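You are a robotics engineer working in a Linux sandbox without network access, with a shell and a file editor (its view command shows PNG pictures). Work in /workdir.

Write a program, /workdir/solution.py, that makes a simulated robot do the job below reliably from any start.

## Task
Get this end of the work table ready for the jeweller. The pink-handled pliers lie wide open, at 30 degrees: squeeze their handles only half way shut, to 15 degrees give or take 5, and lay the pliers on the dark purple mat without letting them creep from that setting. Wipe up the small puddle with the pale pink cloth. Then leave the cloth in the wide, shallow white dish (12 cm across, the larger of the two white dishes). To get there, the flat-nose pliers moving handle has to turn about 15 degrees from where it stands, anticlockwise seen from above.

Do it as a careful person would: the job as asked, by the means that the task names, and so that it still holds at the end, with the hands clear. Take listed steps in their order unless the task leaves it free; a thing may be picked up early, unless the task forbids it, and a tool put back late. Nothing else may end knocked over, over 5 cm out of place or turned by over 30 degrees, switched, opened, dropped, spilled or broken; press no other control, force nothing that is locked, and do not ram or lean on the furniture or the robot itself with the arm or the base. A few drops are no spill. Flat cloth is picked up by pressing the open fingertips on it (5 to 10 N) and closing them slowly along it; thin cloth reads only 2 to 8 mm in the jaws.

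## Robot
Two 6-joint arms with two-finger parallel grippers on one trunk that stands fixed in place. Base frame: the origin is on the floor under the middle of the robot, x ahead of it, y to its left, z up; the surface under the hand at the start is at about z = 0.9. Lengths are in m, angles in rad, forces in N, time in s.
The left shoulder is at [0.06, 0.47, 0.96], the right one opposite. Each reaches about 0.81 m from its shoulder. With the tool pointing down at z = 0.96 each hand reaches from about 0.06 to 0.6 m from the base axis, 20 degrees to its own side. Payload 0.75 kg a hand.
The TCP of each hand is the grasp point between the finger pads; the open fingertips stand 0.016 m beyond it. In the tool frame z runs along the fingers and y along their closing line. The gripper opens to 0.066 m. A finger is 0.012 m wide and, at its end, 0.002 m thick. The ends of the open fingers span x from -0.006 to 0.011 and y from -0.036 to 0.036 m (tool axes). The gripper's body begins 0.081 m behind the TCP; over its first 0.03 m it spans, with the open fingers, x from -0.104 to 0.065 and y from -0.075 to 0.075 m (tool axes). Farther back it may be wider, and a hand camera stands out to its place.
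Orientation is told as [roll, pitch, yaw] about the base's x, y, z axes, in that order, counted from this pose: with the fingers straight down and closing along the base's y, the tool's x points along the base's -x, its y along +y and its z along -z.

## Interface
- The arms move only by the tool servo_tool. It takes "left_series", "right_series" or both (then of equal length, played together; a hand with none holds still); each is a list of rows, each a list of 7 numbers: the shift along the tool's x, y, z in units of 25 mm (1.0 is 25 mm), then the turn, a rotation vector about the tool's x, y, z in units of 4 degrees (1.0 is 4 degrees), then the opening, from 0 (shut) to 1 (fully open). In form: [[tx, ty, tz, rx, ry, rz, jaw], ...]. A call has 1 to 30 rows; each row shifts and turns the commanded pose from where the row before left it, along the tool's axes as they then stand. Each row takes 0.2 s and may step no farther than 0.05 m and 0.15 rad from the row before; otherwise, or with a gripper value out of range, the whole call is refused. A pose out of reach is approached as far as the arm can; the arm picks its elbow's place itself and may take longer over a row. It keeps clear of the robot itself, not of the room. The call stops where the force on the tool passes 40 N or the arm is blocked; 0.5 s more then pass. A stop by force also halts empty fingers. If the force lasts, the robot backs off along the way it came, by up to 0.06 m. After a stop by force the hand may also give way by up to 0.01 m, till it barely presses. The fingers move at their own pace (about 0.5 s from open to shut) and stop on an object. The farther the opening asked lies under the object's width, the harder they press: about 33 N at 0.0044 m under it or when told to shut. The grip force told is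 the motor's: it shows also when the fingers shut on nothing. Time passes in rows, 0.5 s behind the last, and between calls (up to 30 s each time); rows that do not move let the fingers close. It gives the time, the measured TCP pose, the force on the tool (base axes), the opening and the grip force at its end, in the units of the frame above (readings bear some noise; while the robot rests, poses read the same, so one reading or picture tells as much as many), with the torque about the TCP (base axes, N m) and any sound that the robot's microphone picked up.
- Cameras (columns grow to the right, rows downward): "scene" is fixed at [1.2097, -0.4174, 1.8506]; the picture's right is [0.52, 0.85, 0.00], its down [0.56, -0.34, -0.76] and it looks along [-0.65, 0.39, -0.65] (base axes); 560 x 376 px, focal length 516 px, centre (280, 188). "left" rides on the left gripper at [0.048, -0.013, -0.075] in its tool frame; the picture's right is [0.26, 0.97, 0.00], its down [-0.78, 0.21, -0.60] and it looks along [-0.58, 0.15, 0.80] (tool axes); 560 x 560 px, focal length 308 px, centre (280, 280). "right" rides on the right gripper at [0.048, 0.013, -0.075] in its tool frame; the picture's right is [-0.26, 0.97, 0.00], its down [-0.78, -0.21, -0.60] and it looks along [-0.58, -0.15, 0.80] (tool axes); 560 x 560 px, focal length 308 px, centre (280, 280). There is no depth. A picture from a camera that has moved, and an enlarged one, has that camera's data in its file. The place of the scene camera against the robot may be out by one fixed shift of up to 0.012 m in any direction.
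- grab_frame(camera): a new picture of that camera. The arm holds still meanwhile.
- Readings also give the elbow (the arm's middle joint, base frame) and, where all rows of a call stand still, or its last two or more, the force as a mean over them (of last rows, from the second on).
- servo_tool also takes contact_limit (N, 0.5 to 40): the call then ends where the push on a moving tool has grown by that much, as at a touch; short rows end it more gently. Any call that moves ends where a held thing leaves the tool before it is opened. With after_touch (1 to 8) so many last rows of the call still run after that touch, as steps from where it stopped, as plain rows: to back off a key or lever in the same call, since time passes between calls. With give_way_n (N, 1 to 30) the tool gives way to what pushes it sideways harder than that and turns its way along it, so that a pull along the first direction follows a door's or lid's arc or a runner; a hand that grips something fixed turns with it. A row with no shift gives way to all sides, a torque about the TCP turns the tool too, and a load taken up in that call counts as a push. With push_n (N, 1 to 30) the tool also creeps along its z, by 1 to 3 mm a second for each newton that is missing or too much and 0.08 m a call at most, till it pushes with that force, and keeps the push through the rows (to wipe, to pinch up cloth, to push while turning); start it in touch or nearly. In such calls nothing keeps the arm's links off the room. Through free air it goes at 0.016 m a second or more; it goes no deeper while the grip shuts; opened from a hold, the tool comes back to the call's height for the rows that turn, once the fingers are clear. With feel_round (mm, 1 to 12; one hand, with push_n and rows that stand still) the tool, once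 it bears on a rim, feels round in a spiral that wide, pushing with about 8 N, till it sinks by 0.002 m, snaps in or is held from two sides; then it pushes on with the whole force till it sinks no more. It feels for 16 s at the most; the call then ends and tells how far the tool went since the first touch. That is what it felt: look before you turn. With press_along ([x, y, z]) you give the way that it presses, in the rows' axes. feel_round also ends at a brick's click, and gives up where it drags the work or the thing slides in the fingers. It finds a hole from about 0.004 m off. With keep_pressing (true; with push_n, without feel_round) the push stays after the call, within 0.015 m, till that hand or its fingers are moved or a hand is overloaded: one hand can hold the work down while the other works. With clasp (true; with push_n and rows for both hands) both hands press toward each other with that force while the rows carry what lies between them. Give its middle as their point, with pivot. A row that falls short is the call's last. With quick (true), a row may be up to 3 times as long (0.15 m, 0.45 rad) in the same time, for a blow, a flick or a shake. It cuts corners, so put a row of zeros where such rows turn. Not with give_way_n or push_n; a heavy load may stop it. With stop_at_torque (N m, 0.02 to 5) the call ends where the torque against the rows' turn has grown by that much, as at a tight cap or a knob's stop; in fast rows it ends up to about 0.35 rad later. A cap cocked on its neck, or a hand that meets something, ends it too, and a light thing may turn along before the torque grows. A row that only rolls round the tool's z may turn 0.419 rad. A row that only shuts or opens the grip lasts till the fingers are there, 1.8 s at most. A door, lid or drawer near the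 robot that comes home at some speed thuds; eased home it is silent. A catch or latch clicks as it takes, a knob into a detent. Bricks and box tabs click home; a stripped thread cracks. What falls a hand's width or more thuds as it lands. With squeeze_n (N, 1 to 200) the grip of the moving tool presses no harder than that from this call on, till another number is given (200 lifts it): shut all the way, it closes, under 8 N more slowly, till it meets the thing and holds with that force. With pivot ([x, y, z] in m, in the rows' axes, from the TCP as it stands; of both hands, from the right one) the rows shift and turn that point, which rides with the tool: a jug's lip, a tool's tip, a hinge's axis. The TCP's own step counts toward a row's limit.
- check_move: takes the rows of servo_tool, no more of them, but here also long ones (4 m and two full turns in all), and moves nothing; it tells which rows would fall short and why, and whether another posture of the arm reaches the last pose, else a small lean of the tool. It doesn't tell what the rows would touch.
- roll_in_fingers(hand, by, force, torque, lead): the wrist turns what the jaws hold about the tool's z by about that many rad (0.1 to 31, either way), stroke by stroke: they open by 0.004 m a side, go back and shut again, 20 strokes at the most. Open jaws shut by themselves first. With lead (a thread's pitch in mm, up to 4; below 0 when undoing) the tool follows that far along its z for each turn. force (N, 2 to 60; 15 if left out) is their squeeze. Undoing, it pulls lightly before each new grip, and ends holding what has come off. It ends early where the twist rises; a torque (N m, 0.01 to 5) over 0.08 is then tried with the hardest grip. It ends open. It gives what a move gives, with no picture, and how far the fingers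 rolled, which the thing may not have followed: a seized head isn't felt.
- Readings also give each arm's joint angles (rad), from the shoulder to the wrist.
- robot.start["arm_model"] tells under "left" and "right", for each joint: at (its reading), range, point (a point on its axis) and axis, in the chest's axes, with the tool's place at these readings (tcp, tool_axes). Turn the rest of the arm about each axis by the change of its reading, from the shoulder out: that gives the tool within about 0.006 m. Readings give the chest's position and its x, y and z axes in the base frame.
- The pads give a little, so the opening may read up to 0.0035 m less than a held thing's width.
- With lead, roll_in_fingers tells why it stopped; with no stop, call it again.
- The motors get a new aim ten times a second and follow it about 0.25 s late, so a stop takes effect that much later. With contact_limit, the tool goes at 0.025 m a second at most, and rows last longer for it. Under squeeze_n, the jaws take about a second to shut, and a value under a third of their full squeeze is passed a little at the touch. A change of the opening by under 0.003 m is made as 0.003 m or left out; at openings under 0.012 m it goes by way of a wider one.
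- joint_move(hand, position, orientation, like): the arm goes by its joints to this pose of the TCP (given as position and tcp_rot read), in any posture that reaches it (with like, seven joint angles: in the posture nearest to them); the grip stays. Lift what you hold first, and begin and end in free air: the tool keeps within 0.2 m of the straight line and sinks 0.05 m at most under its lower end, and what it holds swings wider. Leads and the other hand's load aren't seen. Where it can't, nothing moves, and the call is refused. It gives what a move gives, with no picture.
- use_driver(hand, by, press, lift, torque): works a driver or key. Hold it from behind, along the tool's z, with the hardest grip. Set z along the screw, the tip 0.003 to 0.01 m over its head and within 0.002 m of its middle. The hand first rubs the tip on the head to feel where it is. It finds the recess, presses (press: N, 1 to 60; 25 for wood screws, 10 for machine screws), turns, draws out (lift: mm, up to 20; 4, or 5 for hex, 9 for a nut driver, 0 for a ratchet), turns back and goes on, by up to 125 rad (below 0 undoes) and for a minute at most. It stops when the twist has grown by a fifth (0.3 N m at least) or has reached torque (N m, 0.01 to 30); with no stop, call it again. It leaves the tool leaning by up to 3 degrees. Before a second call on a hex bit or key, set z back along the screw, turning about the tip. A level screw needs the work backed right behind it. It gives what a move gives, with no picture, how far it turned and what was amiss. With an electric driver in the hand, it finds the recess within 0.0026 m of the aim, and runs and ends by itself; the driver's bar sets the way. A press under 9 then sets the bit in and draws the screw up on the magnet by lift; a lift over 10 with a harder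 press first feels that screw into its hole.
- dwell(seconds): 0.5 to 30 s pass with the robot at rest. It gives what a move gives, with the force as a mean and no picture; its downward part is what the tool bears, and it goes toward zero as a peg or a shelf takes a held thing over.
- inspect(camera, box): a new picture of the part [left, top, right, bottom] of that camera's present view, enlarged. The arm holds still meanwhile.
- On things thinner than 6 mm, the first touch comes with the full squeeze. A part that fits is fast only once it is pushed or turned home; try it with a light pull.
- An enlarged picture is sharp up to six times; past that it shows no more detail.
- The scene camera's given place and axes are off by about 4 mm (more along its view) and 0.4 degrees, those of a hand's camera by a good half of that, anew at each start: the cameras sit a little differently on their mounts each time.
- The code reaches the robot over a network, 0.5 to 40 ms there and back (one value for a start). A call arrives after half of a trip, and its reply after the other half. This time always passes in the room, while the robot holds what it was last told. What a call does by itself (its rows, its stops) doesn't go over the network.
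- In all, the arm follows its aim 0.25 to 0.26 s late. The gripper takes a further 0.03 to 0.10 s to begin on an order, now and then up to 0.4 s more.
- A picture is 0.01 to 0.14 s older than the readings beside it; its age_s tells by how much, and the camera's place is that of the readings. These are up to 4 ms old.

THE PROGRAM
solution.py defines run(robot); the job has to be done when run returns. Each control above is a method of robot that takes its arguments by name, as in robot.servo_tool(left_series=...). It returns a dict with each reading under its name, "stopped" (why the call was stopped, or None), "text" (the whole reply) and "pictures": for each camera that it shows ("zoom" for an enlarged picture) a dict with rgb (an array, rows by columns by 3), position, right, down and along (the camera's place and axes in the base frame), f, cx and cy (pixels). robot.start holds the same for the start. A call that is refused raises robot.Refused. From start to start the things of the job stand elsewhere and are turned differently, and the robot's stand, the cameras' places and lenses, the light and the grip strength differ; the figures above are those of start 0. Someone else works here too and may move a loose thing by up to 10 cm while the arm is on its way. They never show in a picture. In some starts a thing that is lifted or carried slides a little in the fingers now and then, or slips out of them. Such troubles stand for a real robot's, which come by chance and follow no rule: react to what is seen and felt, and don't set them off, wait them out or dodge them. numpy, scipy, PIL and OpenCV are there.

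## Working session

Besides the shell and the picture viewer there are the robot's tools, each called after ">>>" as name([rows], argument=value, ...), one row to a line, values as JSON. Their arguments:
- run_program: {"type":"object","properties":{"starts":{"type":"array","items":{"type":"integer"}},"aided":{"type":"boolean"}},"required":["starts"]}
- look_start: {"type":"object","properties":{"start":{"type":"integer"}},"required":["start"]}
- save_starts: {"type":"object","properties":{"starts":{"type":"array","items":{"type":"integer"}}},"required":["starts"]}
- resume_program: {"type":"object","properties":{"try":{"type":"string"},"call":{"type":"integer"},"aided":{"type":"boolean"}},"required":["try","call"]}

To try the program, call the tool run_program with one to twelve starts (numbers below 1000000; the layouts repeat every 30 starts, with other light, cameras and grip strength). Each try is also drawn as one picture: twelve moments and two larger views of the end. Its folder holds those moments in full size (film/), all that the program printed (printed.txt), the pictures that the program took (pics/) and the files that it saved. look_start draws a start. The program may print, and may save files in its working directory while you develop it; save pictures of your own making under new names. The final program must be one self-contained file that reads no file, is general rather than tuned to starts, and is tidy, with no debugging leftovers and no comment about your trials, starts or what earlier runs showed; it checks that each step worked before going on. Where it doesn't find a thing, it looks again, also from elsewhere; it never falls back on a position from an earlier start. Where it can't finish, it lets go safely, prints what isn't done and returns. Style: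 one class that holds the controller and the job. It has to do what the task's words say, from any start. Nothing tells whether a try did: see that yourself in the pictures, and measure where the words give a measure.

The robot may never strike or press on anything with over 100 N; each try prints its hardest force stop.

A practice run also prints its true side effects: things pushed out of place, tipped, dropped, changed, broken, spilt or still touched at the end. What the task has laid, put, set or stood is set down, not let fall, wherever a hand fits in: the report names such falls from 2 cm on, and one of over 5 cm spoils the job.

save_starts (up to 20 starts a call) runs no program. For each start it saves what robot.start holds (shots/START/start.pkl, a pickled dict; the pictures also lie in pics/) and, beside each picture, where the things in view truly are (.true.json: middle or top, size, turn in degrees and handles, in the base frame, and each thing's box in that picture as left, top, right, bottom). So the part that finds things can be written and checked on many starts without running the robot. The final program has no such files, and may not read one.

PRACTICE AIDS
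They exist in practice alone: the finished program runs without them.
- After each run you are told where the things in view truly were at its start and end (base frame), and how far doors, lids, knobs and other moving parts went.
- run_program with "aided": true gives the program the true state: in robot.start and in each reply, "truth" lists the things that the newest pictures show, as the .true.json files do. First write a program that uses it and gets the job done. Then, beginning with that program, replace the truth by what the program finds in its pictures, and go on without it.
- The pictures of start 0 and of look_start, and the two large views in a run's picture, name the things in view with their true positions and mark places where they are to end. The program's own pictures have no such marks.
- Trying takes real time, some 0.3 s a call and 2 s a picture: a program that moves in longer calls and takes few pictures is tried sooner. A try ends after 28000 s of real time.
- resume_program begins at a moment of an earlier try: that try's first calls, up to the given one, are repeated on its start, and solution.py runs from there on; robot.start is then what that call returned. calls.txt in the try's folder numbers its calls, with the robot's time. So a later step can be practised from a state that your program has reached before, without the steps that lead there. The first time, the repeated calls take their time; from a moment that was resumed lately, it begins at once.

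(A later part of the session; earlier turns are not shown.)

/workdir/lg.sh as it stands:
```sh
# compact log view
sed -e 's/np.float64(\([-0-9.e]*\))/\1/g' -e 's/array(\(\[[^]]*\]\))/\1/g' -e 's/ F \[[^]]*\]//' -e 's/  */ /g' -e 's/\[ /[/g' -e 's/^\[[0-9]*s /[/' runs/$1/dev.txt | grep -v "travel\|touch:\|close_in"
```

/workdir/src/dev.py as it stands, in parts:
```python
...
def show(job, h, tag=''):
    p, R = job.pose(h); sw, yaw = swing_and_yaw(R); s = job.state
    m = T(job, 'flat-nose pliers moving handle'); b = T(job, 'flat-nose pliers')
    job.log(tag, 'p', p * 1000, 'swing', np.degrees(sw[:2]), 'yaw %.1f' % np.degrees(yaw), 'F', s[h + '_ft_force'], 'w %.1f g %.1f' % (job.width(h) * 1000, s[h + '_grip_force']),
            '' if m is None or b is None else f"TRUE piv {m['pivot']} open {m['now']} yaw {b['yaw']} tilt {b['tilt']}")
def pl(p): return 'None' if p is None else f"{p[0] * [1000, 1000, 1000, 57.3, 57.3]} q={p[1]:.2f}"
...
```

```bash
cd /workdir && sh lg.sh 019_start0 | sed -e 's/TRUE piv/T/' | cut -c1-175 | tail -62
```

```text
[#15] look right 0.67 True error [-3.1 0.2 -0.5] [-12.1 4.9 -4.1]
[#15] pliers ([494.8, -67.2, 905. , 128.7, 29.2], 1.008, 0.94, 1.0) TRUE [0.508, -0.074, 0.905] open 30.0 yaw -37.0 tilt 0
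[#18] pliers ([496.7, -67.9, 905. , 127.6, 29.5], 1.006, 0.94, 1.0) TRUE [0.508, -0.074, 0.905] open 30.0 yaw -37.0 tilt 0
[#20] pliers ([496.8, -67.8, 905. , 127.6, 29.5], 0.998, 0.94, 1.0) TRUE [0.508, -0.074, 0.905] open 30.0 yaw -37.0 tilt 0
[#23] pliers ([496.2, -67.2, 905. , 127.5, 29.5], 1.0, 0.94, 0.95) TRUE [0.508, -0.074, 0.905] open 30.0 yaw -37.0 tilt 0
[#25] pliers ([496.3, -67.1, 905. , 127.5, 29.5], 0.999, 0.94, 0.98) TRUE [0.508, -0.074, 0.905] open 30.0 yaw -37.0 tilt 0
[#27] pliers ([496.2, -67.2, 905. , 127.5, 29.5], 1.0, 0.94, 0.98) TRUE [0.508, -0.074, 0.905] open 30.0 yaw -37.0 tilt 0
[#32] landed False p [486.6 -55.5 921. ] swing [25.1 11.1] yaw -64.7 w 66.1 g 0.0 T [0.508, -0.073, 0.905] open 30.0 yaw -37.0 tilt 0
[#37] look right 0.56 True error [-3.6 0.4 -0.5] [-13.4 5.8 -5.1]
[#37] pliers ([493.4, -65.8, 905. , 128.6, 28.9], 1.014, 0.95, 1.0) TRUE [0.508, -0.073, 0.905] open 30.0 yaw -37.0 tilt 0
[#37] TEND True 13.9 False
[#41] look right 0.56 False error [-3.6 0.3 -0.4] [-12.9 5.8 -5.4]
[#41] pliers ([493.5, -66.2, 905. , 128.7, 28.9], 0.999, 0.95, 1.0) TRUE [0.508, -0.073, 0.905] open 30.0 yaw -37.0 tilt 0
[#45] pliers ([495.1, -66.2, 905. , 127.6, 29.4], 1.013, 0.94, 1.0) TRUE [0.508, -0.073, 0.905] open 30.0 yaw -37.0 tilt 0
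[#47] pliers ([495.1, -65.7, 905. , 127.5, 29.4], 0.999, 0.94, 0.98) TRUE [0.508, -0.073, 0.905] open 30.0 yaw -37.0 tilt 0
[#49] pliers ([494.7, -65.6, 905. , 127.5, 29.5], 0.997, 0.94, 0.98) TRUE [0.508, -0.073, 0.905] open 30.0 yaw -37.0 tilt 0
[#51] pliers ([494.8, -65.5, 905. , 127.5, 29.5], 1.001, 0.94, 0.98) TRUE [0.508, -0.073, 0.905] open 30.0 yaw -37.0 tilt 0
[#58] landed True p [483.7 -55.8 915.9] swing [24.7 11.9] yaw -64.3 w 66.1 g 0.1 T [0.508, -0.073, 0.905] open 30.0 yaw -37.0 tilt 0
[#59] pliers ([494.4, -65.1, 905. , 127.3, 29.6], 1.001, 0.94, 0.95) TRUE [0.508, -0.073, 0.905] open 30.0 yaw -37.0 tilt 0
[#59] along 26.3 span 53.9 left 10.7
[#60] squeezed p [483.5 -55.8 915.9] swing [24.7 11.9] yaw -64.3 w 63.5 g 1.0 T [0.509, -0.073, 0.905] open 29.5 yaw -37.0 tilt 0
[#61] pliers ([494.9, -64.8, 905. , 127.2, 29.1], 1.0, 0.94, 0.95) TRUE [0.509, -0.073, 0.905] open 29.5 yaw -37.0 tilt 0
[#61] along 26.5 span 53.7 left 10.3
[#62] squeezed p [483.5 -55.8 915.9] swing [24.6 11.9] yaw -64.3 w 60.8 g 1.5 T [0.509, -0.073, 0.905] open 28.7 yaw -38.0 tilt 0
[#63] pliers ([495.2, -64.6, 905. , 127. , 28.3], 0.999, 0.94, 0.95) TRUE [0.509, -0.073, 0.905] open 28.7 yaw -38.0 tilt 0
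[#63] along 26.4 span 52.9 left 9.7
[#64] squeezed p [483.4 -55.8 915.8] swing [24.6 11.9] yaw -64.3 w 58.1 g 0.6 T [0.509, -0.072, 0.905] open 27.7 yaw -39.0 tilt 0
[#65] pliers ([495.3, -64.3, 905. , 126.6, 27.5], 1.005, 0.94, 0.95) TRUE [0.509, -0.072, 0.905] open 27.7 yaw -39.0 tilt 0
[#65] along 26.4 span 52.4 left 9.1
[#66] squeezed p [483.3 -55.7 916.3] swing [24.6 11.9] yaw -64.3 w 55.5 g 0.7 T [0.51, -0.072, 0.905] open 26.9 yaw -39.0 tilt 0
[#67] pliers ([496.2, -63.9, 905. , 126.7, 26.5], 0.996, 0.94, 0.95) TRUE [0.51, -0.072, 0.905] open 26.9 yaw -39.0 tilt 0
[#67] along 26.6 span 51.8 left 8.3
[#68] squeezed p [483. -55.9 915.9] swing [24.5 11.9] yaw -64.2 w 52.4 g 0.3 T [0.51, -0.072, 0.905] open 24.0 yaw -40.0 tilt 0
[#69] pliers ([496.5, -64. , 905. , 127.2, 23.6], 0.998, 0.94, 0.95) TRUE [0.51, -0.072, 0.905] open 24.0 yaw -40.0 tilt 0
[#69] along 26.9 span 50.1 left 6.2
[#70] squeezed p [483.8 -55.5 915.7] swing [24.6 11.7] yaw -64.3 w 49.8 g 0.0 T [0.51, -0.072, 0.905] open 16.5 yaw -43.0 tilt 0
[#71] pliers ([496.6, -64.5, 905. , 128. , 16.1], 1.004, 0.94, 0.92) TRUE [0.51, -0.072, 0.905] open 16.5 yaw -43.0 tilt 0
[#77] look right 0.65 True error [-2.6 0.5 -0.5] [-12.6 4.6 -4.1]
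[#77] pliers ([496.7, -65.9, 905. , 129. , 15.7], 1.002, 0.94, 1.0) TRUE [0.51, -0.072, 0.905] open 16.5 yaw -43.0 tilt 0
[#77] TEND True 0.7 False
[#81] look right 0.64 True error [-1.6 0.1 -0.6] [-11.7 3. -3.2]
[#81] pliers ([498.1, -66.8, 905. , 129. , 16.4], 0.993, 0.94, 1.0) TRUE [0.51, -0.072, 0.905] open 16.5 yaw -43.0 tilt 0
[#83] pliers ([496.6, -65.2, 905. , 129.2, 16.5], 1.015, 0.91, 0.88) TRUE [0.51, -0.072, 0.905] open 16.5 yaw -43.0 tilt 0
[#85] pliers ([497. , -65.3, 905. , 129.3, 16.4], 0.994, 0.91, 0.85) TRUE [0.51, -0.072, 0.905] open 16.5 yaw -43.0 tilt 0
[#91] pliers ([496.8, -65.1, 905. , 129.2, 16.5], 1.004, 0.89, 0.82) TRUE [0.51, -0.072, 0.905] open 16.5 yaw -43.0 tilt 0
[#98] landed True p [455.2 -46.2 916.6] swing [2.7 -6.5] yaw -29.6 w 33.1 g 0.7 T [0.51, -0.072, 0.905] open 16.5 yaw -43.0 tilt 0
[#99] pliers ([497.1, -65.1, 905. , 129.2, 16.5], 0.999, 0.86, 0.78) TRUE [0.51, -0.072, 0.905] open 16.5 yaw -43.0 tilt 0
[#99] landed off [-0.5 2.6 -0.1]
[#100] eased p [455.7 -46.1 915.7] swing [2.7 -6.5] yaw -29.6 w 14.1 g 7.0 T [0.511, -0.071, 0.905] open 14.5 yaw -44.0 tilt 4
[#101] gripped p [455.7 -46.1 915.7] swing [2.7 -6.5] yaw -29.6 w 13.3 g 32.4 T [0.511, -0.071, 0.905] open 14.5 yaw -44.0 tilt 4
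[#102] pliers ([499. , -64.7, 905. , 128.5, 16.1], 0.979, 0.89, 0.7) TRUE [0.511, -0.071, 0.905] open 14.5 yaw -44.0 tilt 4
[#102] hand off [46.2 -4.2 -1.2]
 STOP 103 servo_tool stopped in row 5 (right hand): the held thing left the tool; the commanded pose is now the measured one
[#104] lifted p [452.9 -52.2 959.2] swing [2. -5.8] yaw -29.7 w 0.0 g 23.7 T [0.503, -0.075, 0.905] open 21.1 yaw -41.0 tilt 0
[#105] open p [452.6 -51.9 959.5] swing [2.1 -5.8] yaw -29.7 w 31.2 g 0.1 T [0.503, -0.075, 0.905] open 21.1 yaw -41.0 tilt 0
[#109] look right 0.64 True error [-2.1 0.5 -0.8] [-10.2 3.8 -5.3]
[#109] pliers ([489.7, -68.9, 905. , 128.2, 20.6], 0.992, 0.93, 1.0) TRUE [0.503, -0.075, 0.905] open 21.1 yaw -41.0 tilt 0
[#109] TEND True 5.6 False
[#113] look right 0.66 True error [-2.1 0.5 -0.7] [-1.9 4.6 -15.8]
[#113] pliers ([490. , -68.8, 905. , 128.2, 20.9], 0.993, 0.93, 1.0) TRUE [0.503, -0.075, 0.905] open 21.1 yaw -41.0 tilt 0
[#116] pliers ([490. , -70.7, 905. , 127.6, 21.9], 0.984, 0.85, 0.82) TRUE [0.503, -0.075, 0.905] open 21.1 yaw -41.0 tilt 0
[#121] pliers ([528.1, -129.3, 905. , 124. , 22.1], 0.924, 0.85, 0.72) TRUE [0.503, -0.075, 0.905] open 21.1 yaw -41.0 tilt 0
```

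```bash
cd /workdir && grep -B6 -A6 STOP runs/019_start12/dev.txt | cut -c1-220; echo; sh lg.sh 019_start39 | sed -e 's/TRUE piv/T/' | grep -A40 "landed off" | cut -c1-170
```

```text
[177s #129] travel left [0, 1] 0.04 0.04
[180s #132] look left 0.8 True error [-2.2 -1.4  6. ] [ -4. -21.  -2.]
[180s #132] DROPS 0.0 
[180s #132] CKPT dry call 131
[180s #132] travel right [0, 1] 0.04 0.04
[194s #140] lowered p [321.2  -2.2 946.1] swing [10.  -5.8] yaw 60.1 F [-7.3, -13.0, -0.9] w 2.6 g 33.1 TRUE piv [0.285, -0.235, 0.909] open 16.0 yaw 172.0 tilt 0
      STOP 142 servo_tool stopped in row 5 (right hand): the force on the tool passed its limit at 40 N (the readings are from after the stop) (hand on the other arm); the commanded pose is now the measured one
[199s #144] travel right [0, 1] 0.04 0.04
[203s #146]    cloth (array([307.6, -10. , 900. ]), np.float64(1.0), 38) TRUE [0.322, 0.015, 0.915] None
[204s #147] travel left [0, 1] 0.04 0.04
[205s #150] look left 0.66 True error [-2.6 -0.9  5.9] [ -4.8 -21.4   0.9]
[205s #150]    cloth (array([312.7,  -0.2, 900. ]), np.float64(1.0), 42) TRUE [0.322, 0.015, 0.915] None
[205s #150] travel left [0, 1] 0.04 0.04

[#68] landed off [0.5 0.4 -1.7]
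 STOP 68 servo_tool stopped in row 18 (right hand): the held thing left the tool; the commanded pose is now the measured one
[#69] eased p [573.6 -138.3 916.3] swing [18.9 -6.4] yaw -110.0 w 13.4 g 32.6 T [0.555, -0.19, 0.905] open 18.9 yaw -121.0 tilt 0
[#70] gripped p [573.6 -138.3 916.3] swing [18.9 -6.4] yaw -110.0 w 13.4 g 33.4 T [0.555, -0.19, 0.905] open 18.9 yaw -121.0 tilt 0
[#71] pliers ([565.4, -178.8, 905. , 48.1, 19.9], 1.014, 0.84, 0.68) TRUE [0.555, -0.19, 0.905] open 18.9 yaw -121.0 tilt 0
[#71] hand off [45.6 -6.1 13.3]
[#72] trimmed p [577.5 -138.2 918.2] swing [18.3 -7.9] yaw -114.1 w 13.4 g 32.5 T [0.556, -0.19, 0.905] open 17.2 yaw -125.0 tilt 0
[#73] pliers ([565.9, -179. , 905. , 45.1, 18.3], 0.999, 0.84, 0.68) TRUE [0.556, -0.19, 0.905] open 17.2 yaw -125.0 tilt 0
[#73] hand off [45.9 -6.1 13. ]
[#74] trimmed p [578.9 -138.4 918.2] swing [17.9 -8.7] yaw -116.9 w 13.4 g 33.1 T [0.556, -0.19, 0.905] open 16.9 yaw -128.0 tilt 0
[#75] pliers ([566.1, -178.2, 905. , 42.2, 18.5], 1.006, 0.83, 0.68) TRUE [0.556, -0.19, 0.905] open 16.9 yaw -128.0 tilt 0
[#75] hand off [46. -6.5 12.2]
[#76] trimmed p [581.2 -138.3 919.3] swing [17.1 -9.7] yaw -120.2 w 13.4 g 33.2 T [0.555, -0.189, 0.905] open 16.9 yaw -132.0 tilt 0
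[#77] pliers ([565.2, -178.1, 905. , 39.1, 18.3], 0.992, 0.84, 0.68) TRUE [0.555, -0.189, 0.905] open 16.9 yaw -132.0 tilt 0
[#77] hand off [46. -6.4 12.5]
[#78] trimmed p [583.4 -140.4 918.6] swing [16.4 -10.6] yaw -123.3 w 13.4 g 32.8 T [0.556, -0.19, 0.906] open 16.9 yaw -135.0 tilt 1
[#79] pliers ([565. , -179.7, 905. , 36. , 17.6], 0.99, 0.85, 0.68) TRUE [0.556, -0.19, 0.906] open 16.9 yaw -135.0 tilt 1
[#79] hand off [46. -6.4 13.3]
[#80] trimmed p [584.9 -141. 917.4] swing [16.1 -11.4] yaw -125.6 w 13.4 g 33.4 T [0.556, -0.189, 0.905] open 16.9 yaw -137.0 tilt 0
[#81] pliers ([565.8, -178.8, 905. , 33.6, 17.9], 1.005, 0.85, 0.68) TRUE [0.556, -0.189, 0.905] open 16.9 yaw -137.0 tilt 0
[#81] hand off [46. -6.4 13.1]
[#82] trimmed p [586.6 -140.8 917.9] swing [15.7 -12.1] yaw -128.3 w 13.4 g 33.3 T [0.556, -0.188, 0.905] open 16.9 yaw -140.0 tilt 0
[#84] lifted p [584.6 -142. 950. ] swing [14.8 -11.1] yaw -128.4 w 13.4 g 33.1 T [0.554, -0.19, 0.938] open 16.9 yaw -140.0 tilt 1
[#85] glide p [566.9 -151.2 946. ] swing [16.9 -8.1] yaw -118.9 w 13.4 g 32.5 T [0.542, -0.202, 0.934] open 16.8 yaw -130.0 tilt 1
[#86] glide p [551.8 -162.7 952.2] swing [18.2 -5.4] yaw -109.1 w 13.4 g 32.7 T [0.534, -0.215, 0.94] open 16.8 yaw -120.0 tilt 1
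[#87] glide p [535.1 -172.6 951.7] swing [19.2 -1.8] yaw -99.0 w 13.4 g 33.2 T [0.525, -0.225, 0.94] open 16.8 yaw -110.0 tilt 1
[#88] glide p [519.3 -184.9 951.2] swing [19.5 1.2] yaw -89.2 w 13.4 g 33.4 T [0.517, -0.237, 0.94] open 16.8 yaw -100.0 tilt 1
[#89] glide p [501.8 -195.6 950.4] swing [19.1 4.9] yaw -79.4 w 13.4 g 32.8 T [0.506, -0.245, 0.94] open 16.9 yaw -90.0 tilt 1
[#90] glide p [484. -206.5 951.4] swing [18. 8.] yaw -69.5 w 13.4 g 33.6 T [0.495, -0.253, 0.941] open 16.9 yaw -81.0 tilt 1
[#91] glide p [467.1 -218.2 950.8] swing [16.8 10.8] yaw -59.9 w 13.4 g 32.5 T [0.485, -0.261, 0.941] open 16.9 yaw -71.0 tilt 1
[#92] glide p [451. -229.4 952.3] swing [14.9 13.7] yaw -49.8 w 13.4 g 32.9 T [0.474, -0.267, 0.942] open 16.9 yaw -61.0 tilt 1
[#93] glide p [434.5 -241.8 952.4] swing [12.4 16.1] yaw -40.1 w 13.4 g 32.7 T [0.462, -0.273, 0.943] open 16.9 yaw -51.0 tilt 1
[#94] glide p [418.3 -254.2 952.8] swing [9.5 17.6] yaw -30.6 w 13.4 g 33.0 T [0.449, -0.279, 0.944] open 16.9 yaw -42.0 tilt 1
[#95] glide p [402.3 -265.3 953.7] swing [6.4 19. ] yaw -20.5 w 13.4 g 33.1 T [0.435, -0.283, 0.945] open 16.9 yaw -32.0 tilt 1
[#96] glide p [386.5 -276.1 954.2] swing [3.5 20. ] yaw -10.6 w 13.4 g 32.9 T [0.42, -0.287, 0.946] open 16.9 yaw -22.0 tilt 1
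[#97] glide p [368.7 -287.7 955.8] swing [0. 20.1] yaw -0.7 w 13.4 g 33.5 T [0.402, -0.291, 0.948] open 16.9 yaw -12.0 tilt 1
[#98] glide p [351.3 -299.2 957. ] swing [-3.6 19.8] yaw 9.1 w 13.4 g 32.9 T [0.383, -0.296, 0.949] open 16.9 yaw -3.0 tilt 1
[#99] glide p [347.3 -301.1 956.9] swing [-4.4 19.7] yaw 11.7 w 13.4 g 33.5 T [0.379, -0.296, 0.949] open 16.9 yaw 0.0 tilt 1
[#101] mat [364.1 -283.1 904. 175.2] TRUE [0.357, -0.294, 0.904] -5.0
[#101] mat [364.2 -284.9 904. 172.6] TRUE [0.357, -0.294, 0.904] -5.0
[#107] set p [343.8 -301.6 917.3] swing [-3.3 18. ] yaw 11.3 w 13.4 g 33.5 T [0.376, -0.297, 0.911] open 16.8 yaw -1.0 tilt 2
```

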